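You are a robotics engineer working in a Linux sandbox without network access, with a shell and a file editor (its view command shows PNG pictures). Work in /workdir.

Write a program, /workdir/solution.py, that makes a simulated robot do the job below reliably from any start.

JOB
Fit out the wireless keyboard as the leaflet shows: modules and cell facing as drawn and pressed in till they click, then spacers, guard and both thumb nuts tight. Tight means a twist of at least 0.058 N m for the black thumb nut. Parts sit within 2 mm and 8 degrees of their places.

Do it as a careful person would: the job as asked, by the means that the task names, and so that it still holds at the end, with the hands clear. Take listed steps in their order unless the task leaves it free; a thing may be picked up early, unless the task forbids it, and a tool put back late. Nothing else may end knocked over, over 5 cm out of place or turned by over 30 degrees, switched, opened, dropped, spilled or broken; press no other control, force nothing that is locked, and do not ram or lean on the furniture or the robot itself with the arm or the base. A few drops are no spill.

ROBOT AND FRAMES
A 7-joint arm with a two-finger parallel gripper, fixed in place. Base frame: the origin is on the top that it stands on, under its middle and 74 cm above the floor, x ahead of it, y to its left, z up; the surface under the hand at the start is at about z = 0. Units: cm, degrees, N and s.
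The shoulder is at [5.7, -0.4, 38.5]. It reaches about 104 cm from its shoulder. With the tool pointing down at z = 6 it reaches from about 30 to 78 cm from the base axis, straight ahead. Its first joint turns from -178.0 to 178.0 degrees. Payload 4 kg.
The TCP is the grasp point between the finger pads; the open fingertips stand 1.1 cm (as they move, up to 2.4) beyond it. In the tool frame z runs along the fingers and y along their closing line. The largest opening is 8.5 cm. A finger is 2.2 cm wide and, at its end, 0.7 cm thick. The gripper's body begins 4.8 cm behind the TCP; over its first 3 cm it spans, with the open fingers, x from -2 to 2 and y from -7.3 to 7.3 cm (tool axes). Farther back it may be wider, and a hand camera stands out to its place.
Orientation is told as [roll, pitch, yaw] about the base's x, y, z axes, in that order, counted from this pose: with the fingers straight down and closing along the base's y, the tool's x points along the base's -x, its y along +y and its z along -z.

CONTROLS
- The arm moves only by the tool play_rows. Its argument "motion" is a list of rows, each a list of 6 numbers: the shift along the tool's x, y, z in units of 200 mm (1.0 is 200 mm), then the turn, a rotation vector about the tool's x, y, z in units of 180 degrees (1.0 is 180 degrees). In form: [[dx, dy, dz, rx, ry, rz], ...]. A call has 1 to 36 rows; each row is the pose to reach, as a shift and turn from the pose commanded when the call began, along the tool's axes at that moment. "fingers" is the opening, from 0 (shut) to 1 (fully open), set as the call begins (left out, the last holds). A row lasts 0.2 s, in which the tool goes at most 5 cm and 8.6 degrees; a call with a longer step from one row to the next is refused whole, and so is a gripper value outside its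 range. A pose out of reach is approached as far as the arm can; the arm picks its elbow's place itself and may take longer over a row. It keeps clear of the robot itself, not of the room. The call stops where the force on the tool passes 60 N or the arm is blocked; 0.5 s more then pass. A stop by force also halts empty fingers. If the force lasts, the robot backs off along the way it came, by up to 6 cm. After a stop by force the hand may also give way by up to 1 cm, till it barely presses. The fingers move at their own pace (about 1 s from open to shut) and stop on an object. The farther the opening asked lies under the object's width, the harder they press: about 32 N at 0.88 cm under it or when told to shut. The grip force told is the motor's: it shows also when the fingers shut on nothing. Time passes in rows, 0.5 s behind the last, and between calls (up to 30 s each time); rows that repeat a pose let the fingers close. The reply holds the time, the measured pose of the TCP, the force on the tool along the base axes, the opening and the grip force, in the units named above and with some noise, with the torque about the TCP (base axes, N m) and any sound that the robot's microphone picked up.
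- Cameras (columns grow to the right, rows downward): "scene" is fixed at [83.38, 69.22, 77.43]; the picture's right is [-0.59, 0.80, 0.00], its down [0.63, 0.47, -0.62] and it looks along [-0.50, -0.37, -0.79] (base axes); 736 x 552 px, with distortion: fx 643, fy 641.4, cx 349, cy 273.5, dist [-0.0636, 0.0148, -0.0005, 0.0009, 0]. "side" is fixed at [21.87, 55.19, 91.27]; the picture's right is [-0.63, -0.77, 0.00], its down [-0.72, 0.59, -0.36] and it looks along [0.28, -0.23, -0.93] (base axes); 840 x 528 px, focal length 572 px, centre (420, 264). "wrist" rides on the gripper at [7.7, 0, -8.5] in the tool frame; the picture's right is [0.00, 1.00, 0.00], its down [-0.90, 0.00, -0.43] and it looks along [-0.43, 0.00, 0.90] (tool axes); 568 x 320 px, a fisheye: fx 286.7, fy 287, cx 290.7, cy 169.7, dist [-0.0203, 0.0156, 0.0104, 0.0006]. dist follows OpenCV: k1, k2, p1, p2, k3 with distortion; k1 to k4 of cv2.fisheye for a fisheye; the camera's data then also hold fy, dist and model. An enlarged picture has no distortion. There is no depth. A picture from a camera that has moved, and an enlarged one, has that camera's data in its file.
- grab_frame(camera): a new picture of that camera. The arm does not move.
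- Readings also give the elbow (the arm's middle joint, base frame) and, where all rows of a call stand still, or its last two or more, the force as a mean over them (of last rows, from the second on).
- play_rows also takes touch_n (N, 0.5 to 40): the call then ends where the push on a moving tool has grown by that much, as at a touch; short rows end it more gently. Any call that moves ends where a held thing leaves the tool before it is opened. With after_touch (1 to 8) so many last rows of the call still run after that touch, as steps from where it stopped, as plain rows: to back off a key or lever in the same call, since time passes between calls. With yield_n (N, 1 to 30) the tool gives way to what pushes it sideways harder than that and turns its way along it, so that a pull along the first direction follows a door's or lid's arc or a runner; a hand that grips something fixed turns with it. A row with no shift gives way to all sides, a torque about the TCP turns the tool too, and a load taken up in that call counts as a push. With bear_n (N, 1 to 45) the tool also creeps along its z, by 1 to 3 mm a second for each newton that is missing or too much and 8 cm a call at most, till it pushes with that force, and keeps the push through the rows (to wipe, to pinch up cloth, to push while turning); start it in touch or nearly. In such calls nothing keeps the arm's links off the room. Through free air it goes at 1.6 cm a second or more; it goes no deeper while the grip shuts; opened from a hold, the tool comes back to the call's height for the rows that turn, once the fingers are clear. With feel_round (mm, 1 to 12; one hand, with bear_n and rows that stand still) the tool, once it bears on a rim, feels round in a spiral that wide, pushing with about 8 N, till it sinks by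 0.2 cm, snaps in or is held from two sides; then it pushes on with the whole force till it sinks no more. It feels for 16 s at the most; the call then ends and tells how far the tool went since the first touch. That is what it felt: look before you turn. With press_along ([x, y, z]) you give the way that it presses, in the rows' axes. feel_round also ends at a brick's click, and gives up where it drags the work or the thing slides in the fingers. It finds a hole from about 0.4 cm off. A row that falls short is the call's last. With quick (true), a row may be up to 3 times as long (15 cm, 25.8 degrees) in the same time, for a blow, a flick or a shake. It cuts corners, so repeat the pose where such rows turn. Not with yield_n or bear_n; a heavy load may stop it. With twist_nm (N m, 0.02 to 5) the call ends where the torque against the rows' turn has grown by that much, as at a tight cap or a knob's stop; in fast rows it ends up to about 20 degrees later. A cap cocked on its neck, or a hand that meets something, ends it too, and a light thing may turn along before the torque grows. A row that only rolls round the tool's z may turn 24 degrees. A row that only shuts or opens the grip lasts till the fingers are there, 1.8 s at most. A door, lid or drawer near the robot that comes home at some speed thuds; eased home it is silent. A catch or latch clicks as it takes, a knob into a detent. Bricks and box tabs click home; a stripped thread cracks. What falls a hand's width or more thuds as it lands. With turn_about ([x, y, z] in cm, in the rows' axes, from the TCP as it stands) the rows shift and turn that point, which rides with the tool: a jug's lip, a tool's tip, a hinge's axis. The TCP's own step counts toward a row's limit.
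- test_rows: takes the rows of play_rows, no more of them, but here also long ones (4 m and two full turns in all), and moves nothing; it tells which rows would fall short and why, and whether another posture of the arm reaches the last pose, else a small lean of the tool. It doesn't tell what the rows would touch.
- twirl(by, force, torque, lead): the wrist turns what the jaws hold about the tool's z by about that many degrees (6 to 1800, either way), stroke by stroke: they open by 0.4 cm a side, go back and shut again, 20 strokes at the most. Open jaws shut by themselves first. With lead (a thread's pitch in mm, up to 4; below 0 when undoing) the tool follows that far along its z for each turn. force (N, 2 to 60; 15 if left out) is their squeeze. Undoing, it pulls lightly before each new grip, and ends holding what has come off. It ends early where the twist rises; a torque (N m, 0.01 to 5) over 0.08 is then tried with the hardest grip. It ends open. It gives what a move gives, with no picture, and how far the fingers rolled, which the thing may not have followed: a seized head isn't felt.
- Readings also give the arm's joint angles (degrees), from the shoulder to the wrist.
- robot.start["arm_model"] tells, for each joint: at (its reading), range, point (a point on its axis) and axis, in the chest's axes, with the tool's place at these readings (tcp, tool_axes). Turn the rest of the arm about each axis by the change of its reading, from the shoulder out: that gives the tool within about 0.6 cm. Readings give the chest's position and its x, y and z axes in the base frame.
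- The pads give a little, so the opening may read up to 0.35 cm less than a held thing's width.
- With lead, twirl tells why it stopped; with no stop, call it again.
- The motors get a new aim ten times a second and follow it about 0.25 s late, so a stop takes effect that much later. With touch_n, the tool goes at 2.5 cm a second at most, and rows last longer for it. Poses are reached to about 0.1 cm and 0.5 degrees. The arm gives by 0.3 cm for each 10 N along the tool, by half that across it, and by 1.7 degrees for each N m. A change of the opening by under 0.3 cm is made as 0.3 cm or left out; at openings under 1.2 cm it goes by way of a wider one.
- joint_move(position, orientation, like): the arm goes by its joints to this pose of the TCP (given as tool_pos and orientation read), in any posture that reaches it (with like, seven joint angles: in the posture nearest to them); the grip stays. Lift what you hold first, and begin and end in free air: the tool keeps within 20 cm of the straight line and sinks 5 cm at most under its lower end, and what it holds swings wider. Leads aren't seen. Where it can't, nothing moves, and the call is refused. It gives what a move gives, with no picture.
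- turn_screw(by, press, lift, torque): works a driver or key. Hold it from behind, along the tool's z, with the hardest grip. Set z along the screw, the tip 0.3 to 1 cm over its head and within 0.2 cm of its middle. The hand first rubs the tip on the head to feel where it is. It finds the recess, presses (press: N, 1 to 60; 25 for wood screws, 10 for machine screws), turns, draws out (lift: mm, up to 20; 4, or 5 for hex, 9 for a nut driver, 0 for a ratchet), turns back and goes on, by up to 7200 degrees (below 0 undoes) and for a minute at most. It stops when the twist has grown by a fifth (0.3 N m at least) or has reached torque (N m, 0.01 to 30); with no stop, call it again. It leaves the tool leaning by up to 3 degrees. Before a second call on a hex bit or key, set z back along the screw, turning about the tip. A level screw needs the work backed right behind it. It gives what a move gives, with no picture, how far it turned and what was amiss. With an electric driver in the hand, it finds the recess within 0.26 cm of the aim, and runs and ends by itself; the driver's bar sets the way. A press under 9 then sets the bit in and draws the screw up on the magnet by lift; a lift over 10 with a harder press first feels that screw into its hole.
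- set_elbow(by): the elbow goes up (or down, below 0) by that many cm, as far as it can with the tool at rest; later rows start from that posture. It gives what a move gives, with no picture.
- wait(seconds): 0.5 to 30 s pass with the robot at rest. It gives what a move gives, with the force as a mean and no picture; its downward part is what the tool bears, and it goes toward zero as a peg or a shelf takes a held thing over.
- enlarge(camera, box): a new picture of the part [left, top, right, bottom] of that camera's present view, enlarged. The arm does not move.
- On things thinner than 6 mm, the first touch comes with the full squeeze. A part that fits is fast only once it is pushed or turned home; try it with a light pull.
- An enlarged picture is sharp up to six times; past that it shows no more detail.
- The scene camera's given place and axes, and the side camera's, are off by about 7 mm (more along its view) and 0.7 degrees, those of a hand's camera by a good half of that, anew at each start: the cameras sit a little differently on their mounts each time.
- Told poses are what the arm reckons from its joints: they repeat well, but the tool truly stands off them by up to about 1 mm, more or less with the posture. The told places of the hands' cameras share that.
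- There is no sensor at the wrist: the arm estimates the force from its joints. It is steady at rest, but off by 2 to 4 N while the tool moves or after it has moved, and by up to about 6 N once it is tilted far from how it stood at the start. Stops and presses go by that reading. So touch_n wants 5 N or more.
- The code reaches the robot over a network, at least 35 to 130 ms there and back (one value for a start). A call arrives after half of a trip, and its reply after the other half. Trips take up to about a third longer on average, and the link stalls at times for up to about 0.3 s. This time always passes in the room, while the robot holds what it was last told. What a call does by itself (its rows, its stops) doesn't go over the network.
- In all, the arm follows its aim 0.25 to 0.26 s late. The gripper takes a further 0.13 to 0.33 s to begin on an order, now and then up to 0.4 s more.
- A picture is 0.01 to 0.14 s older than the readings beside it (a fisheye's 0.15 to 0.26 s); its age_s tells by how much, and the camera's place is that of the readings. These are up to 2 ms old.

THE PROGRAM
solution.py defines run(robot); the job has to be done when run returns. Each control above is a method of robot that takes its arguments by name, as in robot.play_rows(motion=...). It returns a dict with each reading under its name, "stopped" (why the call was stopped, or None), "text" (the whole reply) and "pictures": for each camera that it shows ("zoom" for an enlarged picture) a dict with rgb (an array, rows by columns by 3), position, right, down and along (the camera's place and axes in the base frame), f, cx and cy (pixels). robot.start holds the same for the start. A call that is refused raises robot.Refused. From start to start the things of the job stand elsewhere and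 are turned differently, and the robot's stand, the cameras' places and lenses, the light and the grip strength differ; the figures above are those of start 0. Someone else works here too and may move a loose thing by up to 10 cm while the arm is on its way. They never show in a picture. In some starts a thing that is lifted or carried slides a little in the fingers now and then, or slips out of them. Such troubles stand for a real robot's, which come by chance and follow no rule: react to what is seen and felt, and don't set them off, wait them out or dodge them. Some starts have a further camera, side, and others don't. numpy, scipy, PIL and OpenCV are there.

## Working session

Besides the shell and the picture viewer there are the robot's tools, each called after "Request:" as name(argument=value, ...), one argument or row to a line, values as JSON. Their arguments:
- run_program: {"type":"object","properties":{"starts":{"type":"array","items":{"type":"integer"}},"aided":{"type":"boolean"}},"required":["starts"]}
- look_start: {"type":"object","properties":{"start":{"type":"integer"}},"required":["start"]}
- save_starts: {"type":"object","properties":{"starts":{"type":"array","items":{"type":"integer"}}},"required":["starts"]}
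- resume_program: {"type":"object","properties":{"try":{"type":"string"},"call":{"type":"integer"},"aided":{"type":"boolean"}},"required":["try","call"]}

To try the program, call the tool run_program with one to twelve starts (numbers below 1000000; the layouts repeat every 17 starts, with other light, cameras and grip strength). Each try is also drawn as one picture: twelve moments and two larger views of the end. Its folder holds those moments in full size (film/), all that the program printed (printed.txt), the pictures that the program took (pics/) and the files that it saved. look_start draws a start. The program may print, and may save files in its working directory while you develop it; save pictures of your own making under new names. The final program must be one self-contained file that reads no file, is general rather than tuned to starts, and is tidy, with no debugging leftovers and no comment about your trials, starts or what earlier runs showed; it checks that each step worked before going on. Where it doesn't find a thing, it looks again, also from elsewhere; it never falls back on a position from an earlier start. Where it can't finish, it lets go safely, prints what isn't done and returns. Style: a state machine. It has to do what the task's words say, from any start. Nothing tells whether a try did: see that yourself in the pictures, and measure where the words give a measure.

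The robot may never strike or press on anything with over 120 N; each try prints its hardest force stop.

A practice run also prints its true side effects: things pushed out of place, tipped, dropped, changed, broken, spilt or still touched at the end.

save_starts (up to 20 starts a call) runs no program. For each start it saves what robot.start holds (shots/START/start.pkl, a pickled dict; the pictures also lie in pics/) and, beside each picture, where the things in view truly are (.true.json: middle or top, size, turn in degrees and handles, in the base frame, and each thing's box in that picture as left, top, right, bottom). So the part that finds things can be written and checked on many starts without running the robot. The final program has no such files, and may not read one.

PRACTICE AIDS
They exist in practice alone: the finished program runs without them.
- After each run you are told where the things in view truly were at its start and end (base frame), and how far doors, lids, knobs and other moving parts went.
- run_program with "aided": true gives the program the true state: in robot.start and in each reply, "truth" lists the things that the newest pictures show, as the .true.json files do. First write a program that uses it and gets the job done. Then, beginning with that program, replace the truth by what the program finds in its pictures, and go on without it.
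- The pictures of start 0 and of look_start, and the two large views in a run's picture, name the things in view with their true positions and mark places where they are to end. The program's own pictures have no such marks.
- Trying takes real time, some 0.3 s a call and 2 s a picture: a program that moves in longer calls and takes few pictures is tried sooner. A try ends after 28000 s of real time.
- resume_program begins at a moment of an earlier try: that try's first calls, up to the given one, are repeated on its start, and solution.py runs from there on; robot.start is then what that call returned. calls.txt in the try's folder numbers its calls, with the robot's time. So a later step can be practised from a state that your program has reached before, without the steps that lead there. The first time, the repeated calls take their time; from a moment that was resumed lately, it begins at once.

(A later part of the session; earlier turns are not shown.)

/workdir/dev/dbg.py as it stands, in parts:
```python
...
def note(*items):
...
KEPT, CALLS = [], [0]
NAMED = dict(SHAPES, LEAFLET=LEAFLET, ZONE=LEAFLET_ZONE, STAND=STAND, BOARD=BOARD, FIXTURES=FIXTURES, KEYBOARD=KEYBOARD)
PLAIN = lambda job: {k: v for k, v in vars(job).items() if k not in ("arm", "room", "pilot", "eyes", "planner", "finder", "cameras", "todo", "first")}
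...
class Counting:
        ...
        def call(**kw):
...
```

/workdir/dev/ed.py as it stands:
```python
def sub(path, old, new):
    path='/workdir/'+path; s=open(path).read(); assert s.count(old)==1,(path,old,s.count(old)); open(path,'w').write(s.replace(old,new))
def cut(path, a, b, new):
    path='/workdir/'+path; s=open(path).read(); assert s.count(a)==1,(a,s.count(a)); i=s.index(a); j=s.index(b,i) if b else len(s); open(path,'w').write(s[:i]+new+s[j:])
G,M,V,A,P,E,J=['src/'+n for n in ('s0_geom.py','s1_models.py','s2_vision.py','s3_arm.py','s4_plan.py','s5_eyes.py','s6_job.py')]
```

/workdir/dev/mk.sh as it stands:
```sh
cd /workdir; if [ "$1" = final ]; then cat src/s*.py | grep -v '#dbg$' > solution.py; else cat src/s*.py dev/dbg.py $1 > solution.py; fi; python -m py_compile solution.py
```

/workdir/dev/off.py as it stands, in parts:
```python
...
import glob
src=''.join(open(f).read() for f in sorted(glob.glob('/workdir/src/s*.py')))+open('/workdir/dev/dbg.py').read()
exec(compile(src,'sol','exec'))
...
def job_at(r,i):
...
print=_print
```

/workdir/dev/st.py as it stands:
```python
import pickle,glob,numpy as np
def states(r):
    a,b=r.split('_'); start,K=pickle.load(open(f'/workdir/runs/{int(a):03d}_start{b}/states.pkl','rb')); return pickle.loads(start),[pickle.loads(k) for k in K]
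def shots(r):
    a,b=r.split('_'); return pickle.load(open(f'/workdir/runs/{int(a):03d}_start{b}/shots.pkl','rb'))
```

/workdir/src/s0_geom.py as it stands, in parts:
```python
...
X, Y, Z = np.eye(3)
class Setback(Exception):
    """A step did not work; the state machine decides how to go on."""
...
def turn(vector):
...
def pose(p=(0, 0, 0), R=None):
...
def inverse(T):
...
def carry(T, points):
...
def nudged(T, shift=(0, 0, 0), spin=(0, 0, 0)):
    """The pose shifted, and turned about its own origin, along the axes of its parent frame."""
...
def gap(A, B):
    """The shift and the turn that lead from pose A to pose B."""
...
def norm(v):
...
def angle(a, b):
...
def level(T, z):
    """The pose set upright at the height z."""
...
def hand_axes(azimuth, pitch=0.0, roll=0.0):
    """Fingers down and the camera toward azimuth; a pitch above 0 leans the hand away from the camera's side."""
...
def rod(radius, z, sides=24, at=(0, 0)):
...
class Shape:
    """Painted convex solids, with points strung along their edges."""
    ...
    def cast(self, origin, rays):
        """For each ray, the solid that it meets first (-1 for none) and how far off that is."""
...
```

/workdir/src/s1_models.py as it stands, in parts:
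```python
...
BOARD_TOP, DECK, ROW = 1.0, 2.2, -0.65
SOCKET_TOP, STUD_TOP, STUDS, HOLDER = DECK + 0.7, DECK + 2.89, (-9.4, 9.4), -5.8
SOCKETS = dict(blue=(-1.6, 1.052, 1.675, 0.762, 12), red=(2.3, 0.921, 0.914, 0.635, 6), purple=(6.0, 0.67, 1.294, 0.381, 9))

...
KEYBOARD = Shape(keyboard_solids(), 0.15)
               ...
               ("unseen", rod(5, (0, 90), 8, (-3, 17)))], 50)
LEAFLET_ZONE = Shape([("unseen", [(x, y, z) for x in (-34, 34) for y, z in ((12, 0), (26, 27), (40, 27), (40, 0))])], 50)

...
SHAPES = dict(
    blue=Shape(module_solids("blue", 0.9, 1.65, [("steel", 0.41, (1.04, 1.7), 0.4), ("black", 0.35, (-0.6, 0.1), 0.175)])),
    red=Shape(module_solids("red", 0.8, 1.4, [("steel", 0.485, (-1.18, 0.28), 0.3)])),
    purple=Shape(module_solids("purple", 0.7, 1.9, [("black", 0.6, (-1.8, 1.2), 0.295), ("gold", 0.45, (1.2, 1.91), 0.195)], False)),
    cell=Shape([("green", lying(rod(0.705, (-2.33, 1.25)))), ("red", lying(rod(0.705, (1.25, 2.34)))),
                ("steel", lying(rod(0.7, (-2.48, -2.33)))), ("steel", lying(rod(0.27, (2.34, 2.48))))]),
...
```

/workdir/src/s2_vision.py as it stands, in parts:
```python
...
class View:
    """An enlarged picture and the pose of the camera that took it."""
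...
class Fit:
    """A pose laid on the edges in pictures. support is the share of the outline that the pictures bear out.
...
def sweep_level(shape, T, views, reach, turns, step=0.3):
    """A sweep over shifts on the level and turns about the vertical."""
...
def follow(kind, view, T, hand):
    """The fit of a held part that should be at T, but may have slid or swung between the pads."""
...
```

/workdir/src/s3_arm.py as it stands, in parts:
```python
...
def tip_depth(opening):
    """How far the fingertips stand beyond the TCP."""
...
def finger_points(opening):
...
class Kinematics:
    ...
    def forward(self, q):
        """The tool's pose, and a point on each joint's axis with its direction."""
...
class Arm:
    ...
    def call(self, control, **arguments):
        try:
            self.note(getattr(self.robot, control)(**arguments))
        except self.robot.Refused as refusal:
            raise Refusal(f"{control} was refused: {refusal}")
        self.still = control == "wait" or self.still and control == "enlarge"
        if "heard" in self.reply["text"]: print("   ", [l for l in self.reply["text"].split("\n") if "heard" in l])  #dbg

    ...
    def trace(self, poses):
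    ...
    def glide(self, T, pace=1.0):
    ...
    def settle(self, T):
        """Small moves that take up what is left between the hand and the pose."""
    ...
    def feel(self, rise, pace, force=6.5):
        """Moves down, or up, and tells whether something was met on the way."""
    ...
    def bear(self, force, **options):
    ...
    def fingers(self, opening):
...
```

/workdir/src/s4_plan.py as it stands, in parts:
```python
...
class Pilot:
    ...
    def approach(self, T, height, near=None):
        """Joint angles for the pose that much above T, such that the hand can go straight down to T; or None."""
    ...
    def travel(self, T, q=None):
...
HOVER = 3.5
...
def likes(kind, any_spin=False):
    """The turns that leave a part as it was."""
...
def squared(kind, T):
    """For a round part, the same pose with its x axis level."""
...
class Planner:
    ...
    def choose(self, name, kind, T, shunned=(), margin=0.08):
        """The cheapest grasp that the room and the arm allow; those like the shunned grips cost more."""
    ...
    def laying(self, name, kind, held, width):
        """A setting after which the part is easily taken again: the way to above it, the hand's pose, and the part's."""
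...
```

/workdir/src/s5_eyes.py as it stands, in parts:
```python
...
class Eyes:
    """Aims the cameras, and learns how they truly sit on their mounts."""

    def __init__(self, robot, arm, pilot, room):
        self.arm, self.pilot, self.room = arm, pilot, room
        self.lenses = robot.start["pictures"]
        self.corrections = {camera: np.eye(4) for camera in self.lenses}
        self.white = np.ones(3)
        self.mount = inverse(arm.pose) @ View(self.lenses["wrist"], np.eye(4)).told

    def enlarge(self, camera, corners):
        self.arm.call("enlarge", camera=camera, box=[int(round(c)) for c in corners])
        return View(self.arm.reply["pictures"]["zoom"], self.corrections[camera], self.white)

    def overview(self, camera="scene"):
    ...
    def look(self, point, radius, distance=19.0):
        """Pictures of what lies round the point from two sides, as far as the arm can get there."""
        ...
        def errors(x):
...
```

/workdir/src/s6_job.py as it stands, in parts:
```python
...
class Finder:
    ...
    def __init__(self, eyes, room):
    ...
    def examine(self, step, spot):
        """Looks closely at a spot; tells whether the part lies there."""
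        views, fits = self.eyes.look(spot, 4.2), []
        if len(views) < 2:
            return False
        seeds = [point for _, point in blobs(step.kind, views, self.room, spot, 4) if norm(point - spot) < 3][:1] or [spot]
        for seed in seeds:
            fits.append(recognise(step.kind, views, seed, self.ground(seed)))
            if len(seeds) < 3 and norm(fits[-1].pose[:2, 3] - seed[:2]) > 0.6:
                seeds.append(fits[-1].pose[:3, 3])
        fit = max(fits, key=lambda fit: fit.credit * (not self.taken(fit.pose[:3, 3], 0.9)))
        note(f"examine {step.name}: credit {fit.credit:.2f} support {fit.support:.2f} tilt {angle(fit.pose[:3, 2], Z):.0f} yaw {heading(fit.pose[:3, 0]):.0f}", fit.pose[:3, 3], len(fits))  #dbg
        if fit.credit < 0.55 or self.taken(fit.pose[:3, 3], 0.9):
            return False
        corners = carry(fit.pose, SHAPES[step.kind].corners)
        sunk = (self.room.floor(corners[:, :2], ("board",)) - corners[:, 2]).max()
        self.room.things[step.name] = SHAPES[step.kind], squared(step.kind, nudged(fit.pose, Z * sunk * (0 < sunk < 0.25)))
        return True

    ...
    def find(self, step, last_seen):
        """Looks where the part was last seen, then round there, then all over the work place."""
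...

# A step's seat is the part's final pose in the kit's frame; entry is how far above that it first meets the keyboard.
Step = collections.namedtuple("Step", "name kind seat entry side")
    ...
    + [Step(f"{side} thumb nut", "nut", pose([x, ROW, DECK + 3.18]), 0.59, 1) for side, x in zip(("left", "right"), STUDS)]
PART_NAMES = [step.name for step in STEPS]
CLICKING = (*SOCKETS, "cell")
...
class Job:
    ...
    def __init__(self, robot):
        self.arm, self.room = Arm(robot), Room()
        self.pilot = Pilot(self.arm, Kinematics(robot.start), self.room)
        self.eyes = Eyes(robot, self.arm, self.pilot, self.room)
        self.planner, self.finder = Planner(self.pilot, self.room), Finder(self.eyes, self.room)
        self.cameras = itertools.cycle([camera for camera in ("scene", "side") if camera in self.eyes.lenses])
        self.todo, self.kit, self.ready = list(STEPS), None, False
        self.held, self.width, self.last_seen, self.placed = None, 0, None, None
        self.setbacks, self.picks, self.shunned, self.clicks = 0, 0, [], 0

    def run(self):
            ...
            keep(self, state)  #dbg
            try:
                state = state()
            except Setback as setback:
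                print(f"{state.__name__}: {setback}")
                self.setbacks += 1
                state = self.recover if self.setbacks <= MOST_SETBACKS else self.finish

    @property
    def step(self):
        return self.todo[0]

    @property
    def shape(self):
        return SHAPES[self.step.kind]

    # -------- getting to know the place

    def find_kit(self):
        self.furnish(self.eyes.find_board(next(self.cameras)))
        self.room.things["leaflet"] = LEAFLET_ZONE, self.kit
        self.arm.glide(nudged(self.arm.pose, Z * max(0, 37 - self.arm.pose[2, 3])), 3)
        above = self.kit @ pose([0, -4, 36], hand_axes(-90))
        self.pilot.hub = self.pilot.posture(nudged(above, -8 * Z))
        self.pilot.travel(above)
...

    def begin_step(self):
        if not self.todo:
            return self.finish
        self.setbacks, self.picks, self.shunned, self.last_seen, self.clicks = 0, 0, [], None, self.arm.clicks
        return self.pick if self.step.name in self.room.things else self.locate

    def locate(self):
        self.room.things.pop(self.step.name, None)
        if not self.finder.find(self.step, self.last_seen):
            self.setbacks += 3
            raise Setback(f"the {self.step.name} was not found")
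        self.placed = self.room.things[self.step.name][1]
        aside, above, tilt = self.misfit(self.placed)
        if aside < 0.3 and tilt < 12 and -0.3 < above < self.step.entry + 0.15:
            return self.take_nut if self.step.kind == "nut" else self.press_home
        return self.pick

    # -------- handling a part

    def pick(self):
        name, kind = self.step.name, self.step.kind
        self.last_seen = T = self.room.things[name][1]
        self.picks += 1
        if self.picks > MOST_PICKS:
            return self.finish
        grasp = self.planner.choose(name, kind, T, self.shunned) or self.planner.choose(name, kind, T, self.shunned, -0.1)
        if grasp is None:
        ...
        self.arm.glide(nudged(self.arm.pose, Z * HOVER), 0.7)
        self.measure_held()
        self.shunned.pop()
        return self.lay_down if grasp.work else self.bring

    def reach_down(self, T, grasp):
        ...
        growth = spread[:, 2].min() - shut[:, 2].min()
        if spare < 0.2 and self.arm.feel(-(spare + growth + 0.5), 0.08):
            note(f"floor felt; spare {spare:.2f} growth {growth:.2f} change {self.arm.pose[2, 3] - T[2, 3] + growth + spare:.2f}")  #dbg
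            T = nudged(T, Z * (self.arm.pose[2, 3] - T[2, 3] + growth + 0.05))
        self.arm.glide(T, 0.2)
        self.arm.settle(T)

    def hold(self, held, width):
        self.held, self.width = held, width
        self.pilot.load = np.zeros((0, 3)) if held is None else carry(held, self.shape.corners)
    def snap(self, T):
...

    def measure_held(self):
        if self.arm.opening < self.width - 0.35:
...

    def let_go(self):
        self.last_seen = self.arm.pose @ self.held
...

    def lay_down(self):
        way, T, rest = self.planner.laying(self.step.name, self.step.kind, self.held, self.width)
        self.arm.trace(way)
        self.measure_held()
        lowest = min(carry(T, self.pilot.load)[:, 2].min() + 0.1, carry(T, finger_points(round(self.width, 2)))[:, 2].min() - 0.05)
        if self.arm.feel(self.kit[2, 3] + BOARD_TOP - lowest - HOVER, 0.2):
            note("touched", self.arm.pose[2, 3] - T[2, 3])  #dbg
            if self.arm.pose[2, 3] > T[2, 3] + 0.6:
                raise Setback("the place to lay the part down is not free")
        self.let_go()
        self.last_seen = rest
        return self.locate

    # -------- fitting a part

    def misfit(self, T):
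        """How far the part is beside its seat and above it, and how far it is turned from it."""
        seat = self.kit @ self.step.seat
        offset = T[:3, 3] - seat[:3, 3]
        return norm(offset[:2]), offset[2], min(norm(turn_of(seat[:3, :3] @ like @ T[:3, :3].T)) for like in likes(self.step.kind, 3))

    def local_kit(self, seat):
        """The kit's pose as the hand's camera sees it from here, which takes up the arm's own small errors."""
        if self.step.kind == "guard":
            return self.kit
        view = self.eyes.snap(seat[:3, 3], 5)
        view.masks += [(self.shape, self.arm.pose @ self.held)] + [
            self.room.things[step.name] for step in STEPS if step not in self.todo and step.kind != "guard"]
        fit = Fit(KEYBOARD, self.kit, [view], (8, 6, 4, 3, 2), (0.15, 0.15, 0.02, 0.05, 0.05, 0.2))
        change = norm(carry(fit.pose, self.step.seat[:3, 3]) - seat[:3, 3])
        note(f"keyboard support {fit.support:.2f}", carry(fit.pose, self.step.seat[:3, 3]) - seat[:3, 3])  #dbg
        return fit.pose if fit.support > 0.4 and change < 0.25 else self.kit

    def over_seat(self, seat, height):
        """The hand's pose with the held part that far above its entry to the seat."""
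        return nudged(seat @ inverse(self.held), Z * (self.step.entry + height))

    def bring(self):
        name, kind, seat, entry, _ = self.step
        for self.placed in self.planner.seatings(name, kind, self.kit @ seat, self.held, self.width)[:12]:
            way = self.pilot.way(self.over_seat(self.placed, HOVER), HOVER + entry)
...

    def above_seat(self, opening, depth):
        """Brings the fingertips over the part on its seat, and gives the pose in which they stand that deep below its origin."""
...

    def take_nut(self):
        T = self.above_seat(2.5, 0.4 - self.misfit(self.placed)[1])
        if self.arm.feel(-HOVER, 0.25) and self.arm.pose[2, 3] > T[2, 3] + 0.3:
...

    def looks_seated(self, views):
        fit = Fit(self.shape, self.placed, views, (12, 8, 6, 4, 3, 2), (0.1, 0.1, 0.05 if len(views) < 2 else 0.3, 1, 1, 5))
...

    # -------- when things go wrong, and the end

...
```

```bash
cd /workdir; cat > /tmp/e.py <<'EOF'
exec(open('/workdir/dev/ed.py').read())
sub(E,'''        self.arm.call("enlarge", camera=camera, box=[int(round(c)) for c in corners])
        return View(self.arm.reply["pictures"]["zoom"], self.corrections[camera], self.white)
''','''        try:
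            picture = self.arm.robot.enlarge(camera=camera, box=[int(round(c)) for c in corners])["pictures"]["zoom"]
        except self.arm.robot.Refused as refusal:
            raise Setback(f"no picture: {refusal}")
        return View(picture, self.corrections[camera], self.white)
''')
sub(E,'''    def __init__(self, robot, arm, pilot, room):''','''    def __init__(self, arm, pilot, room):''')
sub(E,'self.lenses = robot.start["pictures"]','self.lenses = arm.robot.start["pictures"]')
sub(J,'Eyes(robot, self.arm, self.pilot, self.room)','Eyes(self.arm, self.pilot, self.room)')
sub(A,'self.still = control == "wait" or self.still and control == "enlarge"','self.still = control == "wait"')
sub(J,'squared(step.kind, nudged(fit.pose, Z * sunk * (0 < sunk < 0.25)))','nudged(fit.pose, Z * sunk * (0 < sunk < 0.25))')
cut(J,"# A step's seat is","PART_NAMES =",'''# A step's seat is the part's final pose in the kit's frame. Coming down, the part first meets the keyboard at the height
# entry above its seat, and it comes to rest at the height landing, from where it has to be pressed or screwed home.
Step = collections.namedtuple("Step", "name kind seat entry landing side")
STEPS = [Step(f"{paint} module", paint, pose([x, ROW, SOCKET_TOP + 0.33]), 0.55, 0.43, -1) for paint, (x, *_) in SOCKETS.items()] \\
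    + [Step("cell", "cell", pose([HOLDER, ROW, DECK + 0.86]), 1.25, 0.49, -1)] \\
    + [Step(f"{side} spacer", "spacer", pose([x, ROW, DECK + 1.0], turn(Z * 30)), 2.89, 0, 1) for side, x in zip(SIDES, STUDS)] \\
    + [Step("guard", "guard", pose([0, ROW, DECK + 2.15]), 0.89, 0, 0)] \\
    + [Step(f"{side} thumb nut", "nut", pose([x, ROW, DECK + 3.18]), 0.59, 0.42, 1) for side, x in zip(SIDES, STUDS)]
''')
sub(M,'SOCKETS = dict(blue','SIDES = ("left", "right")\nSOCKETS = dict(blue')
sub(J,'''        self.setbacks, self.picks, self.shunned, self.clicks = 0, 0, [], 0
''','''        self.setbacks, self.picks, self.shunned, self.clicks, self.pressed = 0, 0, [], 0, False
''')
sub(J,'''    # -------- getting to know the place
''','''    @property
    def seat(self):
        return self.room.things["keyboard"][1] @ self.step.seat

    @property
    def clicked(self):
        return self.arm.clicks > self.clicks

    # -------- getting to know the place
''')
cut(J,'    def begin_step(self):','    # -------- handling a part','''    def begin_step(self):
        if not self.todo:
            return self.finish
        self.setbacks, self.picks, self.shunned, self.last_seen = 0, 0, [], None
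        self.clicks, self.pressed = self.arm.clicks, False
        return self.pick if self.step.name in self.room.things else self.locate

    def locate(self):
        """Finds the part anew, and goes on with whatever it still needs."""
        name, kind = self.step.name, self.step.kind
        self.room.things.pop(name, None)
        if not self.finder.find(self.step, self.last_seen):
            self.setbacks += 3
            raise Setback(f"the {name} was not found")
        self.last_seen = self.room.things[name][1]
        aside, above, tilt = self.misfit(self.last_seen)
        if aside > 0.3 or tilt > 12 or not -0.3 < above < self.step.entry + 0.15:
            return self.pick
        self.placed = self.seat_like(self.last_seen)
        if kind == "nut":
            return self.take_nut
        if kind in CLICKING and not (self.pressed or self.clicked) and aside < 0.2:
            return self.press_home
        return self.check if above < 0.2 or self.clicked else self.pick

''')
sub(J,'''        self.picks += 1
''','''        self.picks, self.clicks, self.pressed = self.picks + 1, self.arm.clicks, False
''')
sub(J,'''        self.measure_held()
        self.shunned.pop()
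        return self.lay_down if grasp.work else self.bring
''','''        if not self.measure_held():
            raise Setback(f"the {name} was not made out between the fingers")
        self.shunned.pop()
        return self.lay_down if grasp.work else self.bring
''')
cut(J,'''        if spare < 0.2 and self.arm.feel(''','    def hold(self','''        if spare < 0.2 and self.arm.feel(-(spare + growth + 0.5), 0.08):
            note(f"floor felt; spare {spare:.2f} growth {growth:.2f} change {self.arm.pose[2, 3] - T[2, 3] + growth + spare:.2f}")  #dbg
            self.arm.glide(nudged(self.arm.pose, Z * (growth + 0.03)), 0.2)
        else:
            self.arm.glide(T, 0.2)
            self.arm.settle(T)

''')
cut(J,'    def measure_held(self):','    def let_go(self):','''    def feel_held(self):
        if self.arm.opening < self.width - 0.35:
            raise Setback(f"the {self.step.name} has left the fingers")

    def measure_held(self):
        """Looks where the part is between the fingers; tells whether it was made out."""
        self.arm.rest()
        self.feel_held()
        T = self.arm.pose @ self.held
        fit = follow(self.step.kind, self.snap(T), T, self.arm.pose)
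        note(f"held support {fit.support:.2f}", gap(self.held, inverse(self.arm.pose) @ fit.pose))  #dbg
        if fit.support > 0.42:
            self.hold(inverse(self.arm.pose) @ fit.pose, self.width)
        return fit.support > 0.42

''')
cut(J,'    def lay_down(self):','    def above_seat(','''    def lay_down(self):
        way, T, rest = self.planner.laying(self.step.name, self.step.kind, self.held, self.width)
        self.arm.trace(way)
        sure = self.measure_held()
        lowest = min(carry(T, self.pilot.load)[:, 2].min() + 0.1, carry(T, finger_points(round(self.width, 2)))[:, 2].min() - 0.05)
        floor = T[2, 3] - lowest + self.kit[2, 3] + BOARD_TOP
        if self.arm.feel(floor - self.arm.pose[2, 3], 0.2):
            note("touched", self.arm.pose[2, 3] - floor)  #dbg
            if sure and self.arm.pose[2, 3] > floor + 0.7:
                self.room.things[f"obstacle {len(self.room.things)}"] = OBSTACLE, level(rest, 0)
                raise Setback("the place to lay the part down is not free")
        self.let_go()
        self.last_seen = rest
        return self.locate

    # -------- fitting a part

    def seat_like(self, T):
        """Of the poses in which the part sits right, the one most like T."""
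        return min((self.seat @ pose(R=like) for like in likes(self.step.kind, True)), key=lambda seat: norm(gap(seat, T)[3:]))

    def misfit(self, T):
        """How far the part is beside its seat and above it, and how far it is turned from it."""
        offset = gap(self.seat_like(T), T)
        return norm(offset[:2]), offset[2], norm(offset[3:])

    def sight_keyboard(self):
        """Takes the keyboard's pose as the hand's camera sees it from here: it has play in its nest, and the arm has small errors."""
        view, before = self.eyes.snap(self.seat[:3, 3], 5), self.room.things["keyboard"][1]
        things = [(self.shape, self.arm.pose @ self.held)] + [self.room.things[step.name] for step in STEPS if step not in self.todo]
        view.masks += [(shape, T) for shape, T in things if "glass" not in shape.paints]
        guesses = [before] + sweep_level(KEYBOARD, before, [view], (0.35, 0.35), (0,), 0.05)
        fit = max((Fit(KEYBOARD, guess, [view], (8, 6, 4, 3, 2), (0.15, 0.15, 0.02, 0.05, 0.05, 0.2)) for guess in guesses),
                  key=lambda fit: fit.support)
        note(f"keyboard support {fit.support:.2f}", carry(fit.pose, self.step.seat[:3, 3]) - self.seat[:3, 3], gap(self.kit, fit.pose))  #dbg
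        if fit.support > 0.45:
            self.room.things["keyboard"] = KEYBOARD, level(fit.pose, self.kit[2, 3])

    def over_seat(self, seat, height):
        """The hand's pose with the held part that far above its entry to the seat."""
        return nudged(seat @ inverse(self.held), Z * (self.step.entry + height))

    def bring(self):
        for self.placed in self.planner.seatings(self.step, self.seat, self.held, self.width)[:12]:
            way = self.pilot.way(self.over_seat(self.placed, HOVER), HOVER + self.step.entry)
            if way:
                self.arm.trace(way)
                return self.line_up
        return self.lay_down

    def line_up(self):
        for height in (1.0, 0.4):
            if not self.measure_held():
                raise Setback(f"the {self.step.name} was not made out between the fingers")
            if height < 1.0:
                self.sight_keyboard()
            seatings = self.planner.seatings(self.step, self.seat, self.held, self.width)
            if not seatings or norm(gap(self.arm.pose, self.over_seat(seatings[0], 0))[3:]) > 35:
                raise Setback(f"the {self.step.name} has slid in the fingers")
            self.placed = seatings[0]
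            self.arm.glide(self.over_seat(self.placed, height), height / 2)
        self.arm.settle(self.over_seat(self.placed, 0.4))
        return self.set_down

    def offset(self):
        """Where the held part is, counted from its seat."""
        return gap(self.placed, self.arm.pose @ self.held)[:3]

    def set_down(self):
        """Lowers the part till it is borne. A module that comes down beside its socket's mouth is lifted and lowered anew."""
        name, kind, _, entry, landing, _ = self.step
        aim = np.zeros(3)
        for tries_left in (3, 2, 1, 0):
            touched = self.arm.feel(landing - 0.45 - self.offset()[2], 0.06 if kind in SOCKETS else 0.15)
            note(f"touch {touched} landing {landing}", gap(self.placed, self.arm.pose @ self.held))  #dbg
            if kind not in SOCKETS or norm(self.offset()[:2]) < 0.05 or not tries_left:
                break
            aim -= 0.6 * self.offset() * [1, 1, 0]
            self.arm.glide(nudged(self.over_seat(self.placed, 0.2), aim), 0.3)
        if kind not in CLICKING and self.offset()[2] > min(landing + 0.25, entry - 0.07):
            self.arm.bear(8, feel_round=2.5)
            note(f"felt round", self.offset(), self.arm.reply["text"][-200:])  #dbg
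        if self.offset()[2] > landing + (0.12 if kind == "nut" else 0.3):
            raise Setback(f"the {name} did not go into its place")
        self.feel_held()
        if kind == "nut":
            return self.tighten
        self.let_go()
        return self.press_home if kind in CLICKING else self.check

''')
cut(J,'    def above_seat(','    def take_nut(self):','''    def above_seat(self, opening, tips):
        """Brings the fingers over the part on its seat; gives the pose with the fingertips at that point, counted from the seat."""
        self.arm.fingers(opening)
        poses = [self.seat @ pose(tips + Z * tip_depth(opening), hand_axes(azimuth)) for azimuth in (-90, 90, 0, 180)]
        for T in sorted(poses[:2], key=lambda T: norm(gap(self.arm.pose, T)[3:])) + poses[2:]:
            above = nudged(T, Z * HOVER)
            if norm(gap(self.arm.pose, above) * [1, 1, 1, 0.1, 0.1, 0.1]) < 2.5:
                self.arm.glide(above, 0.5)
            else:
                q = self.pilot.approach(T, HOVER, self.arm.joints)
                if q is None:
                    continue
                self.pilot.travel(above, q)
            self.arm.settle(above)
            return T
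        raise Setback("the seat is out of reach")

    def press_home(self):
        """Presses the part that stands loose on its seat with the shut fingertips, harder and harder till it clicks."""
        name, kind, _, _, landing, _ = self.step
        if not self.clicked and not self.stands(nudged(self.placed, Z * landing), [self.snap(self.placed)]) and self.last_seen is None:
            raise Setback(f"the {name} does not stand on its seat")
        top = self.shape.high[2] if kind != "blue" else 0.175
        T = self.above_seat(0, [0, -0.25 * (kind in SOCKETS), top])
        self.arm.feel(-HOVER - 0.2, 0.2)
        note("top", self.arm.pose[2, 3] - T[2, 3])  #dbg
        if self.arm.pose[2, 3] > T[2, 3] + landing + 0.35:
            raise Setback("the fingers met something on the way down")
        for force in (16, 24, 30, 36):
            if not self.clicked:
                self.arm.bear(force)
                note(f"bear {force}", self.arm.pose[2, 3] - T[2, 3], self.arm.reply["force"])  #dbg
        self.arm.bear(4)
        note("eased", self.arm.pose[2, 3] - T[2, 3], self.arm.reply["force"])  #dbg
        self.arm.glide(nudged(self.arm.pose, Z * HOVER), 0.7)
        self.arm.fingers(4)
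        self.last_seen, self.pressed = self.placed, True
        if not self.clicked:
            raise Setback(f"the {name} did not click")
        return self.check

''')
sub(J,'T = self.above_seat(2.5, 0.4 - self.misfit(self.placed)[1])','T = self.above_seat(2.5, Z * (self.misfit(self.last_seen)[1] - 0.4))')
cut(J,'    def looks_seated(self','    # -------- when things go wrong','''    def stands(self, T, views):
        """Whether the views show the part in that pose."""
        guesses = [T] + sweep_level(self.shape, T, views, (0.15, 0.15), (0,), 0.03)
        fit = max((Fit(self.shape, guess, views, (8, 6, 4, 3, 2), (0.1, 0.1, 0.05 if len(views) < 2 else 0.3, 1, 1, 5)) for guess in guesses),
                  key=lambda fit: fit.support)
        offset = gap(T, fit.pose)
        note(f"stands support {fit.support:.2f}", offset)  #dbg
        return fit.support > 0.42 and norm(offset[:2]) < 0.2 and abs(offset[2]) < 0.2 and angle(fit.pose[:3, 2], T[:3, 2]) < 7

    def check(self):
        self.room.things[self.step.name] = self.shape, self.placed
        if not self.stands(self.placed, [self.snap(self.placed)]):
            views = self.eyes.look(self.placed[:3, 3], self.shape.radius + 2.5, 19 + self.shape.radius / 2)
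            if not views or not self.stands(self.placed, views):
                raise Setback(f"the {self.step.name} does not look seated")
        self.todo.pop(0)
        return self.begin_step

''')
sub(M,'LEAFLET_ZONE = ','OBSTACLE = Shape([("unseen", rod(1.5, (0, 3), 8))], 50)\nLEAFLET_ZONE = ')
sub('dev/dbg.py','NAMED = dict(SHAPES, ','NAMED = dict(SHAPES, OBSTACLE=OBSTACLE, ')
EOF
python /tmp/e.py; sed -n 100,200p src/s6_job.py
```

```text
        self.planner, self.finder = Planner(self.pilot, self.room), Finder(self.eyes, self.room)
        self.cameras = itertools.cycle([camera for camera in ("scene", "side") if camera in self.eyes.lenses])
        self.todo, self.kit, self.ready = list(STEPS), None, False
        self.held, self.width, self.last_seen, self.placed = None, 0, None, None
        self.setbacks, self.picks, self.shunned, self.clicks, self.pressed = 0, 0, [], 0, False

    def run(self):
        state = self.find_kit
        state = getattr(self, "first", state)  #dbg
        while state:
            keep(self, state)  #dbg
            try:
                state = state()
            except Setback as setback:
                print(f"{state.__name__}: {setback}")
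                self.setbacks += 1
                state = self.recover if self.setbacks <= MOST_SETBACKS else self.finish

    @property
    def step(self):
        return self.todo[0]

    @property
    def shape(self):
        return SHAPES[self.step.kind]

    @property
    def seat(self):
        return self.room.things["keyboard"][1] @ self.step.seat

    @property
    def clicked(self):
        return self.arm.clicks > self.clicks

    # -------- getting to know the place

    def find_kit(self):
        self.furnish(self.eyes.find_board(next(self.cameras)))
        self.room.things["leaflet"] = LEAFLET_ZONE, self.kit
        self.arm.glide(nudged(self.arm.pose, Z * max(0, 37 - self.arm.pose[2, 3])), 3)
        above = self.kit @ pose([0, -4, 36], hand_axes(-90))
        self.pilot.hub = self.pilot.posture(nudged(above, -8 * Z))
        self.pilot.travel(above)
        return self.calibrate

    def furnish(self, kit):
        self.kit = kit
        self.room.things.update(board=(BOARD, kit), fixtures=(FIXTURES, kit), keyboard=(KEYBOARD, kit))

    def calibrate(self):
        self.furnish(self.eyes.calibrate(self.kit))
        self.room.things["leaflet"] = LEAFLET, self.eyes.find_leaflet(self.kit)
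        self.ready, self.setbacks = True, 0
        note("kit", self.kit[:3, 3], heading(self.kit[:3, 0]))  #dbg
        return self.survey

    def survey(self):
        self.finder.find(next(step for step in STEPS if step.kind == "guard"), None)
        for side in (1, -1):
            self.finder.search([step for step in STEPS if step.side == side], carry(self.kit, [22 * side, 0, BOARD_TOP]), 19)
        return self.begin_step

    def begin_step(self):
        if not self.todo:
            return self.finish
        self.setbacks, self.picks, self.shunned, self.last_seen = 0, 0, [], None
        self.clicks, self.pressed = self.arm.clicks, False
        return self.pick if self.step.name in self.room.things else self.locate

    def locate(self):
        """Finds the part anew, and goes on with whatever it still needs."""
        name, kind = self.step.name, self.step.kind
        self.room.things.pop(name, None)
        if not self.finder.find(self.step, self.last_seen):
            self.setbacks += 3
            raise Setback(f"the {name} was not found")
        self.last_seen = self.room.things[name][1]
        aside, above, tilt = self.misfit(self.last_seen)
        if aside > 0.3 or tilt > 12 or not -0.3 < above < self.step.entry + 0.15:
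            return self.pick
        self.placed = self.seat_like(self.last_seen)
        if kind == "nut":
            return self.take_nut
        if kind in CLICKING and not (self.pressed or self.clicked) and aside < 0.2:
            return self.press_home
        return self.check if above < 0.2 or self.clicked else self.pick

    # -------- handling a part

    def pick(self):
        name, kind = self.step.name, self.step.kind
        self.last_seen = T = self.room.things[name][1]
        self.picks, self.clicks, self.pressed = self.picks + 1, self.arm.clicks, False
        if self.picks > MOST_PICKS:
            return self.finish
        grasp = self.planner.choose(name, kind, T, self.shunned) or self.planner.choose(name, kind, T, self.shunned, -0.1)
        if grasp is None:
            raise Setback(f"there is no room to grip the {name}")
        note(f"grasp width {grasp.width:.1f} open {grasp.opening:.1f} lean {angle((T @ grasp.grip)[:3, 2], -Z):.0f} work {grasp.work:.1f} cost {grasp.cost:.2f}")  #dbg
        self.arm.fingers(grasp.opening)
        self.pilot.travel(nudged(T @ grasp.grip, Z * HOVER), grasp.posture)
```

```bash
cd /workdir; cat > /tmp/e.py <<'EOF'
exec(open('/workdir/dev/ed.py').read())
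sub(J,'''        self.let_go()
        return self.press_home if kind in CLICKING else self.check
''','''        self.let_go()
        if kind not in CLICKING or self.clicked:
            return self.check
        if not self.stands(nudged(self.placed, Z * landing), [self.snap(self.placed)]):
            raise Setback(f"the {name} does not stand on its seat")
        return self.press_home
''')
sub(J,'''        if not self.clicked and not self.stands(nudged(self.placed, Z * landing), [self.snap(self.placed)]) and self.last_seen is None:
            raise Setback(f"the {name} does not stand on its seat")
        top = self.shape.high[2] if kind != "blue" else 0.175
        T = self.above_seat(0, [0, -0.25 * (kind in SOCKETS), top])
''','''        over = np.array([0, -0.25 if kind in SOCKETS else 0, 5])
        T = self.above_seat(0, over - Z * self.shape.cast(over, -Z[None])[1][0])
''')
sub(J,'self.last_seen, self.pressed = self.placed, True','self.last_seen, self.presses = self.placed, self.presses + 1')
sub(J,'self.clicks, self.pressed = 0, 0, [], 0, False','self.clicks, self.presses = 0, 0, [], 0, 0')
sub(J,'self.clicks, self.pressed = self.arm.clicks, False','self.clicks, self.presses = self.arm.clicks, 0')
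sub(J,'self.clicks, self.pressed = self.picks + 1, self.arm.clicks, False','self.clicks, self.presses = self.picks + 1, self.arm.clicks, 0')
sub(J,'''        if kind in CLICKING and not (self.pressed or self.clicked) and aside < 0.2:
            return self.press_home
        return self.check if above < 0.2 or self.clicked else self.pick
''','''        if kind in CLICKING and not self.clicked and self.presses < (2 if above < 0.3 else aside < 0.2):
            return self.press_home
        return self.check if above < 0.15 or self.clicked else self.pick
''')
EOF
python /tmp/e.py; sh dev/mk.sh; cat > dev/t24.py <<'EOF'
exec(open('/workdir/dev/off.py').read())
import time
# routes from cramped postures of the last run
for r in ('21_2','21_3','21_4'):
    a,b=r.split('_'); txt=open(f'/workdir/runs/{int(a):03d}_start{b}/log.txt').read()
    import re
    st=0
    for line in txt.split('\n'):
        m=re.match(r'\s+== \[(\d+)\]',line)
        if m: st=int(m[1])
        if 'no free way' in line:
            j=job_at(r,st); K=states(r)[1]
            print(r,st,K[st]['state'],line, j.arm.joints)
            moves=[]
            j.arm.swing=lambda T,q: moves.append(q) or True
            j.arm.fingers=lambda o: None
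            t=time.time()
            if K[st]['state']=='pick':
                T=j.room.things[j.step.name][1]; g=j.planner.choose(j.step.name,j.step.kind,T,j.shunned); goal=(nudged(T@g.grip,Z*HOVER),g.posture)
            else: goal=(j.pilot.kinematics.forward(j.pilot.hub)[0],j.pilot.hub)
            try: j.pilot.travel(*goal); print('   ok',len(moves),round(time.time()-t,1),np.round(moves))
            except Setback as s: print('   FAIL',s,time.time()-t)
EOF
python dev/t24.py 2>&1 | head -70
```

```text
21_2 13 pick !! pick: there is no free way to a pose [  48.9   86.2   90.3   98.   -85.    90.  -175.7]
   ok 4 0.4 [[  51.   77.   97.  102.  -75.   94. -173.]
 [  17.   59.   48.  100.  -37.   67.   -9.]
 [ -17.   42.   -0.   97.    0.   41.  155.]
 [ -17.   52.   -0.   98.    0.   29.  155.]]
21_2 16 pick !! pick: there is no free way to a pose [ -25.    45.     1.5  105.6  -26.    17.7 -130.3]
   ok 2 0.3 [[-39.  58.   1. 102.  40. -22. -70.]
 [-53.  71.   0.  99. 107. -63. -11.]]
21_2 53 pick !! pick: there is no free way to a pose [  40.2   63.1   60.3  105.2  112.8  -57.8 -174.3]
   ok 3 0.9 [[  44.   63.   70.  105.  113.  -67. -174.]
 [  30.   72.   35.   65.   59.   -0. -103.]
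 [  15.   80.   -0.   26.    5.   66.  -32.]]
```

Request:
run_program(
  starts=[3],
)

```text
start 3: the program ran to its end; ended at 1699 s after 812 calls; force stops 0; side effects: none; picture: runs/029_start3/film.png
truly, at the start (base frame, cm): clear guard plate middle [45.0, 24.7, 1.9], turned 180.0 degrees; brass spacer middle [30.2, 43.6, 2.0], turned -84.0 degrees; brass spacer middle [32.7, 30.2, 2.0], turned 75.0 degrees; blue controller module middle [66.5, 43.7, 1.6], turned 13.0 degrees; red radio module middle [66.5, 26.6, 1.6], turned 127.0 degrees; purple display module middle [67.1, 34.2, 1.6], turned -102.0 degrees; green cell middle [60.1, 42.8, 1.7], turned -130.0 degrees; black thumb nut middle [24.4, 33.9, 1.7], turned -14.0 degrees; black thumb nut middle [20.9, 33.6, 1.7], turned 41.0 degrees; leaflet middle [51.7, 7.6, 13.3], turned -176.0 degrees
truly, at the end (base frame, cm): clear guard plate middle [45.0, 33.8, 4.3], turned 180.0 degrees; brass spacer middle [35.6, 33.8, 3.2], turned -60.0 degrees; brass spacer middle [54.4, 33.8, 3.2], turned 121.0 degrees; blue controller module middle [46.6, 33.8, 3.0], turned 180.0 degrees; red radio module middle [42.7, 33.8, 2.8], turned 180.0 degrees; purple display module middle [39.0, 33.8, 2.9], turned 180.0 degrees; green cell middle [50.8, 33.8, 3.1], turned 180.0 degrees; black thumb nut middle [35.6, 33.8, 5.1], turned -49.0 degrees; black thumb nut middle [54.4, 33.8, 5.1], turned 13.0 degrees; wireless keyboard middle [45.0, 37.4, 3.0], turned 180.0 degrees; green kit board middle [45.0, 33.2, 1.0], turned 180.0 degrees; leaflet middle [51.7, 7.6, 13.3], turned -176.0 degrees
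set_down: the red module does not stand on its seat
set_down: the red module does not stand on its seat
set_down: the red module does not stand on its seat
set_down: the red module does not stand on its seat
set_down: the purple module does not stand on its seat
press_home: the fingers met something on the way down
pick: the left spacer is not where it was
The keyboard is fitted out.
```

```bash
cd /workdir; sed -n '12,215p' runs/029_start3/log.txt | cut -c1-200
```

```text
   examine red module: credit 4.05 support 0.84 tilt 0 yaw 127 [66.44 26.67  1.91] 1 (pic 30) (pic 31)
   examine purple module: credit 4.03 support 0.87 tilt 0 yaw -103 [67.07 34.26  1.87] 1 (pic 32) (pic 33)
   examine cell: credit 4.05 support 0.85 tilt 172 yaw 49 [60.09 42.83  1.7 ] 1
   == [3] call 103 begin_step blue module t=182
   == [4] call 103 pick blue module t=182
   grasp width 3.3 open 4.4 lean 5 work 1.0 cost 1.09 (pic 34)
   hover support 0.89 [ 0.03 -0.01  0.    0.1   0.25  0.03]
   shut 3.41 29.8 (pic 35)
   held support 0.92 [-0.02  0.1   0.01 -0.49 -0.34  0.22]
   == [5] call 113 lay_down blue module t=201
   test 9 every row is in reach
   lay work 1.0 then 0.07 lean 5 [-16.5    1.     1.88] 1 (pic 36)
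   held support 0.91 [ 0.    0.   -0.01 -0.05 -0.12 -0.03]
   == [6] call 121 locate blue module t=216 (pic 37) (pic 38)
   examine blue module: credit 4.90 support 0.84 tilt 0 yaw 60 [61.5  32.23  1.9 ] 1
   == [7] call 128 pick blue module t=222
   grasp width 1.8 open 2.9 lean 0 work 0.0 cost 0.08 (pic 39)
   hover support 0.97 [-0.02 -0.04  0.02  0.12  0.03  0.05]
   shut 1.8 29.7 (pic 40)
   held support 0.93 [ 0.02  0.03  0.01 -1.4   0.5  -0.07]
   == [8] call 141 bring blue module t=246
   == [9] call 144 line_up blue module t=253 (pic 41)
   held support 0.80 [ 0.02  0.   -0.03  0.03  0.14 -0.01] (pic 42)
   held support 0.80 [ 0.01  0.   -0.01 -0.    0.11 -0.02] (pic 43)
   keyboard support 0.84 [0.   0.02 0.  ] [ 0.    0.02  0.    0.   -0.   -0.05]
   == [10] call 151 set_down blue module t=262
   touch True landing 0.43 [ 0.01  0.06  0.47 -0.17  0.11  0.22]
   touch True landing 0.43 [ 0.01 -0.03  0.53 -0.17  0.11  0.22] (pic 44)
   stands support 0.94 [-0.   -0.12  0.08  1.19 -0.09  0.28]
   == [11] call 159 press_home blue module t=275
   top 0.35
   bear 16 0.14 [-3.2, -2.4, 14.1]
!!     ['heard: snap']
   bear 24 -0.24 [-5.3, -4.3, 24.1]
   eased -0.17 [0.2, 0.9, 4.5]
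   == [12] call 168 check blue module t=292 (pic 45)
   stands support 0.93 [ 0.04  0.06  0.02  0.77  0.94 -0.13]
   == [13] call 170 begin_step red module t=293
   == [14] call 170 pick red module t=293
   grasp width 1.6 open 2.7 lean 15 work 1.0 cost 1.39 (pic 46)
   hover support 0.88 [-0.01 -0.03  0.02 -0.04  0.06 -0.03]
   shut 1.61 29.6 (pic 47)
   held support 0.90 [ 0.03 -0.02  0.   -0.18  1.22 -0.16]
   == [15] call 183 lay_down red module t=314
   lay work 1.0 then 0.01 lean 14 [-17.5    1.5    1.88] 1 (pic 48)
   held support 0.88 [ 0.01  0.01 -0.01  0.12  0.27  0.03]
   == [16] call 191 locate red module t=328 (pic 49) (pic 50)
   examine red module: credit 3.69 support 0.80 tilt 0 yaw 150 [62.46 31.65  1.89] 2
   == [17] call 197 pick red module t=334
   grasp width 1.6 open 2.7 lean 0 work 0.0 cost 0.00 (pic 51)
   hover support 0.89 [ 0.01  0.01  0.01 -0.02  0.04 -0.01]
   shut 1.61 29.9 (pic 52)
   held support 0.72 [-0.01  0.03 -0.03 -0.65 -0.81  0.72]
   == [18] call 208 bring red module t=353
   == [19] call 210 line_up red module t=358 (pic 53)
   held support 0.60 [-0.01 -0.    0.    0.11 -0.01  0.04] (pic 54)
   held support 0.63 [ 0.01  0.   -0.01  0.05  0.04 -0.26] (pic 55)
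   keyboard support 0.94 [ 0.02  0.   -0.02] [ 0.03  0.02 -0.02  0.   -0.    0.06]
   == [20] call 220 set_down red module t=369
   touch True landing 0.43 [-0.03  0.02  0.52  0.11  0.07  0.08] (pic 56)
   stands support 0.19 [-0.02 -0.01  0.01 -0.41  0.02  0.26]
!! set_down: the red module does not stand on its seat
   == [21] call 226 recover red module t=378
   == [22] call 226 locate red module t=378 (pic 57) (pic 58)
   examine red module: credit 2.77 support 0.82 tilt 180 yaw -0 [42.7  36.58  2.51] 3
   == [23] call 232 pick red module t=384
   grasp width 1.6 open 2.7 lean 45 work 2.6 cost 4.76 (pic 59)
   hover support 0.62 [-0.03  0.05  0.   -0.08  0.09  0.32]
   shut 1.61 29.4 (pic 60)
   held support 0.84 [ 0.01  0.03 -0.04  0.23 -0.18 -1.42]
   == [24] call 248 lay_down red module t=417
   lay work 2.6 then 0.02 lean 59 [15.   -0.5   1.88] 1 (pic 61)
   held support 0.68 [ 0.01 -0.    0.   -0.03  0.32  0.13]
   == [25] call 257 locate red module t=440 (pic 62) (pic 63)
   examine red module: credit 2.61 support 0.71 tilt 0 yaw -89 [29.57 33.74  1.9 ] 1
   == [26] call 264 pick red module t=452
   grasp width 1.6 open 2.7 lean 0 work 0.0 cost 0.01 (pic 64)
   hover support 0.87 [ 0.03 -0.02  0.01  0.03  0.06  0.03]
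   shut 1.61 29.8 (pic 65)
   held support 0.86 [ 0.03  0.01 -0.02 -0.5  -1.13  0.39]
   == [27] call 275 bring red module t=471
   == [28] call 277 line_up red module t=477 (pic 66)
   held support 0.63 [ 0.02 -0.   -0.02  0.23  0.48  0.1 ] (pic 67)
   held support 0.67 [ 0.01 -0.   -0.02  0.02  0.12 -0.05] (pic 68)
   keyboard support 0.94 [-0.02 -0.04 -0.01] [ 0.01 -0.02 -0.01 -0.   -0.    0.01]
   == [29] call 284 set_down red module t=485
   touch True landing 0.43 [ 0.02  0.06  0.6  -0.11  0.07  0.01]
   touch True landing 0.43 [ 0.02 -0.07  0.57 -0.01 -0.13  0.01]
   touch True landing 0.43 [ 0.04  0.06  0.58 -0.01 -0.13  0.01]
   touch True landing 0.43 [ 0.02 -0.03  0.56  0.09 -0.33  0.01] (pic 69)
   stands support 0.26 [-0.09 -0.19  0.02  0.15 -0.01 -0.1 ]
!! set_down: the red module does not stand on its seat
   == [30] call 296 recover red module t=505
   == [31] call 296 locate red module t=505 (pic 70) (pic 71)
   examine red module: credit -0.03 support 0.16 tilt 52 yaw 2 [42.5  33.58  1.23] 2 (pic 72) (pic 73) (pic 74) (pic 75)
   examine red module: credit 1.82 support 0.76 tilt 180 yaw 180 [42.67 36.52  2.49] 1
   == [32] call 314 pick red module t=531
   grasp width 1.6 open 2.7 lean 45 work 2.6 cost 4.76 (pic 76)
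   hover support 0.69 [-0.04  0.    0.01  0.16  0.08  0.07]
   shut 1.61 30.5 (pic 77)
   held support 0.79 [-0.03 -0.05 -0.01 -0.34  0.07  1.41]
   == [33] call 326 lay_down red module t=554
   lay work 2.6 then 0.02 lean 59 [15.   -0.5   1.88] 1 (pic 78)
   held support 0.72 [-0.   -0.01  0.02 -0.07  0.28  0.14]
   == [34] call 335 locate red module t=577 (pic 79) (pic 80)
   examine red module: credit 2.53 support 0.71 tilt 0 yaw -91 [29.61 33.71  1.89] 1
   == [35] call 342 pick red module t=589
   grasp width 1.6 open 2.7 lean 0 work 0.0 cost 0.01 (pic 81)
   hover support 0.87 [ 0.02 -0.01  0.02  0.03  0.15  0.09]
   shut 1.61 29.8 (pic 82)
   held support 0.85 [-0.    0.01  0.01  0.33 -0.1  -0.34]
   == [36] call 353 bring red module t=608
   == [37] call 355 line_up red module t=614 (pic 83)
   held support 0.67 [ 0.02  0.01 -0.02  0.01  0.4  -0.04] (pic 84)
   held support 0.67 [ 0.02  0.   -0.03  0.01  0.23 -0.05] (pic 85)
   keyboard support 0.94 [-0.01  0.02 -0.  ] [ 0.   -0.   -0.   -0.   -0.    0.01]
   == [38] call 362 set_down red module t=622
   touch True landing 0.43 [-0.02 -0.03  0.55 -0.13 -0.1  -0.26] (pic 86)
   stands support 0.38 [ 0.01  0.07  0.02  0.55  0.03 -0.58]
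!! set_down: the red module does not stand on its seat
   == [39] call 368 recover red module t=631
   == [40] call 368 locate red module t=631 (pic 87) (pic 88)
   examine red module: credit 1.74 support 0.86 tilt 11 yaw 179 [42.66 34.04  3.74] 1
   == [41] call 374 pick red module t=638
   grasp width 1.6 open 2.7 lean 11 work 0.0 cost 0.21 (pic 89)
   hover support 0.80 [-0.01  0.02  0.01  0.13 -0.05 -0.06]
   shut 1.61 29.6 (pic 90)
   held support 0.75 [ 0.03  0.01 -0.02 -0.11 -0.22 -0.27]
   == [42] call 384 bring red module t=657
   == [43] call 386 line_up red module t=659 (pic 91)
   held support 0.67 [ 0.02  0.   -0.03 -0.18  0.75 -0.14] (pic 92)
   held support 0.64 [ 0.01  0.   -0.01 -0.1   0.03 -0.04] (pic 93)
   keyboard support 0.94 [ 0.01  0.02 -0.01] [ 0.01  0.01 -0.01 -0.   -0.   -0.03]
   == [44] call 393 set_down red module t=668
   touch True landing 0.43 [-0.05  0.02  0.53 -0.04 -0.14 -0.06]
   touch True landing 0.43 [-0.03 -0.03  0.56  0.17  0.36 -0.05] (pic 94)
   stands support 0.38 [ 0.03  0.08  0.    0.32 -0.16  1.4 ]
!! set_down: the red module does not stand on its seat
   == [45] call 401 recover red module t=680
   == [46] call 401 locate red module t=680 (pic 95) (pic 96)
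   examine red module: credit 1.53 support 0.80 tilt 12 yaw 179 [42.67 34.07  3.8 ] 1
   == [47] call 407 pick red module t=686
   grasp width 1.6 open 2.7 lean 12 work 0.0 cost 0.18 (pic 97)
   hover support 0.82 [-0.01  0.01  0.01 -0.01 -0.03 -0.08]
   shut 1.61 29.7 (pic 98)
   held support 0.71 [ 0.    0.03 -0.01  0.69  0.08 -0.66]
   == [48] call 418 bring red module t=704
   == [49] call 420 line_up red module t=706 (pic 99)
   held support 0.69 [ 0.01  0.   -0.01 -0.    0.82  0.02] (pic 100)
   held support 0.68 [ 0.02  0.   -0.02  0.1  -0.02  0.06] (pic 101)
   keyboard support 0.97 [-0.01 -0.01 -0.01] [ 0.    0.   -0.01 -0.   -0.   -0.  ]
   == [50] call 430 set_down red module t=718
   touch True landing 0.43 [-0.01  0.05  0.61  0.25 -0.05 -0.14]
   touch True landing 0.43 [-0.03  0.    0.55 -0.15 -0.04  0.16] (pic 102)
   stands support 0.77 [ 0.02  0.12  0.03 -1.43 -0.21 -0.26]
   == [51] call 438 press_home red module t=731
   top 0.49
   bear 16 0.38 [-3.5, -5.1, 15.9]
   bear 24 0.36 [-5.5, -7.1, 24.2]
   bear 30 0.33 [-7.0, -8.7, 30.4]
!!     ['heard: snap']
   bear 36 -0.23 [-6.2, -9.2, 34.2]
   eased -0.2 [1.1, -1.6, 4.2]
   == [52] call 449 check red module t=750 (pic 103)
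   stands support 0.80 [ 0.05 -0.06 -0.02 -1.06  1.06 -0.19]
   == [53] call 451 begin_step purple module t=752
   == [54] call 451 pick purple module t=752
   grasp width 3.8 open 4.9 lean 0 work 1.0 cost 1.16 (pic 104)
   hover support 0.91 [-0.03 -0.03 -0.01 -0.02  0.05 -0.02]
   shut 3.81 29.4 (pic 105)
   held support 0.83 [-0.03  0.01 -0.   -0.26  0.2   0.7 ]
   == [55] call 465 lay_down purple module t=773
   lay work 1.0 then 0.05 lean 0 [-17.5    1.5    1.88] 1 (pic 106)
   held support 0.81 [-0.03 -0.01  0.05 -0.51 -0.23 -0.33]
   == [56] call 473 locate purple module t=786 (pic 107) (pic 108)
   examine purple module: credit 4.53 support 0.81 tilt 0 yaw -90 [62.42 31.64  1.88] 1
   == [57] call 479 pick purple module t=792
   grasp width 1.4 open 2.5 lean 0 work 0.0 cost 0.05 (pic 109)
   hover support 0.90 [-0.02  0.01  0.01 -0.01  0.09  0.05]
   shut 1.4 29.4 (pic 110)
   held support 0.71 [-0.05  0.01 -0.02  0.02 -1.13 -0.21]
   == [58] call 492 bring purple module t=824
   == [59] call 495 line_up purple module t=832 (pic 111)
   held support 0.83 [ 0.1   0.04 -0.13  0.89  1.11  0.95] (pic 112)
   held support 0.73 [ 0.01 -0.   -0.01  0.19 -0.1   0.07] (pic 113)
   keyboard support 0.92 [0.03 0.   0.01] [0.03 0.01 0.01 0.   0.01 0.04]
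   == [60] call 502 set_down purple module t=840
   touch True landing 0.43 [ 0.02  0.05  0.57 -0.59 -0.12  0.02]
   touch True landing 0.43 [ 0.01 -0.04  0.62  0.11 -0.02  0.02] (pic 114)
   stands support 0.33 [-0.   -0.    0.   -0.06  0.35 -1.44]
!! set_down: the purple module does not stand on its seat
   == [61] call 510 recover purple module t=852
   == [62] call 511 locate purple module t=856 (pic 115) (pic 116)
   examine purple module: credit 4.04 support 0.69 tilt 35 yaw -179 [39.   34.2   3.77] 2
   == [63] call 517 pick purple module t=862
   grasp width 1.4 open 2.5 lean 35 work 0.0 cost 0.48 (pic 117)
   hover support 0.70 [-0.01  0.04 -0.    0.01  0.04  0.27]
   shut 1.4 29.5 (pic 118)
   held support 0.85 [-0.01  0.    0.    0.72  0.01 -0.18]
   == [64] call 531 bring purple module t=887
   == [65] call 533 line_up purple module t=890 (pic 119)
   held support 0.79 [ 0.    0.    0.    0.43  0.09 -0.06] (pic 120)
   held support 0.76 [ 0.   -0.   -0.    0.25 -0.08  0.  ] (pic 121)
   keyboard support 0.92 [ 0.01 -0.01 -0.  ] [ 0.04  0.01 -0.    0.    0.01  0.09]
```

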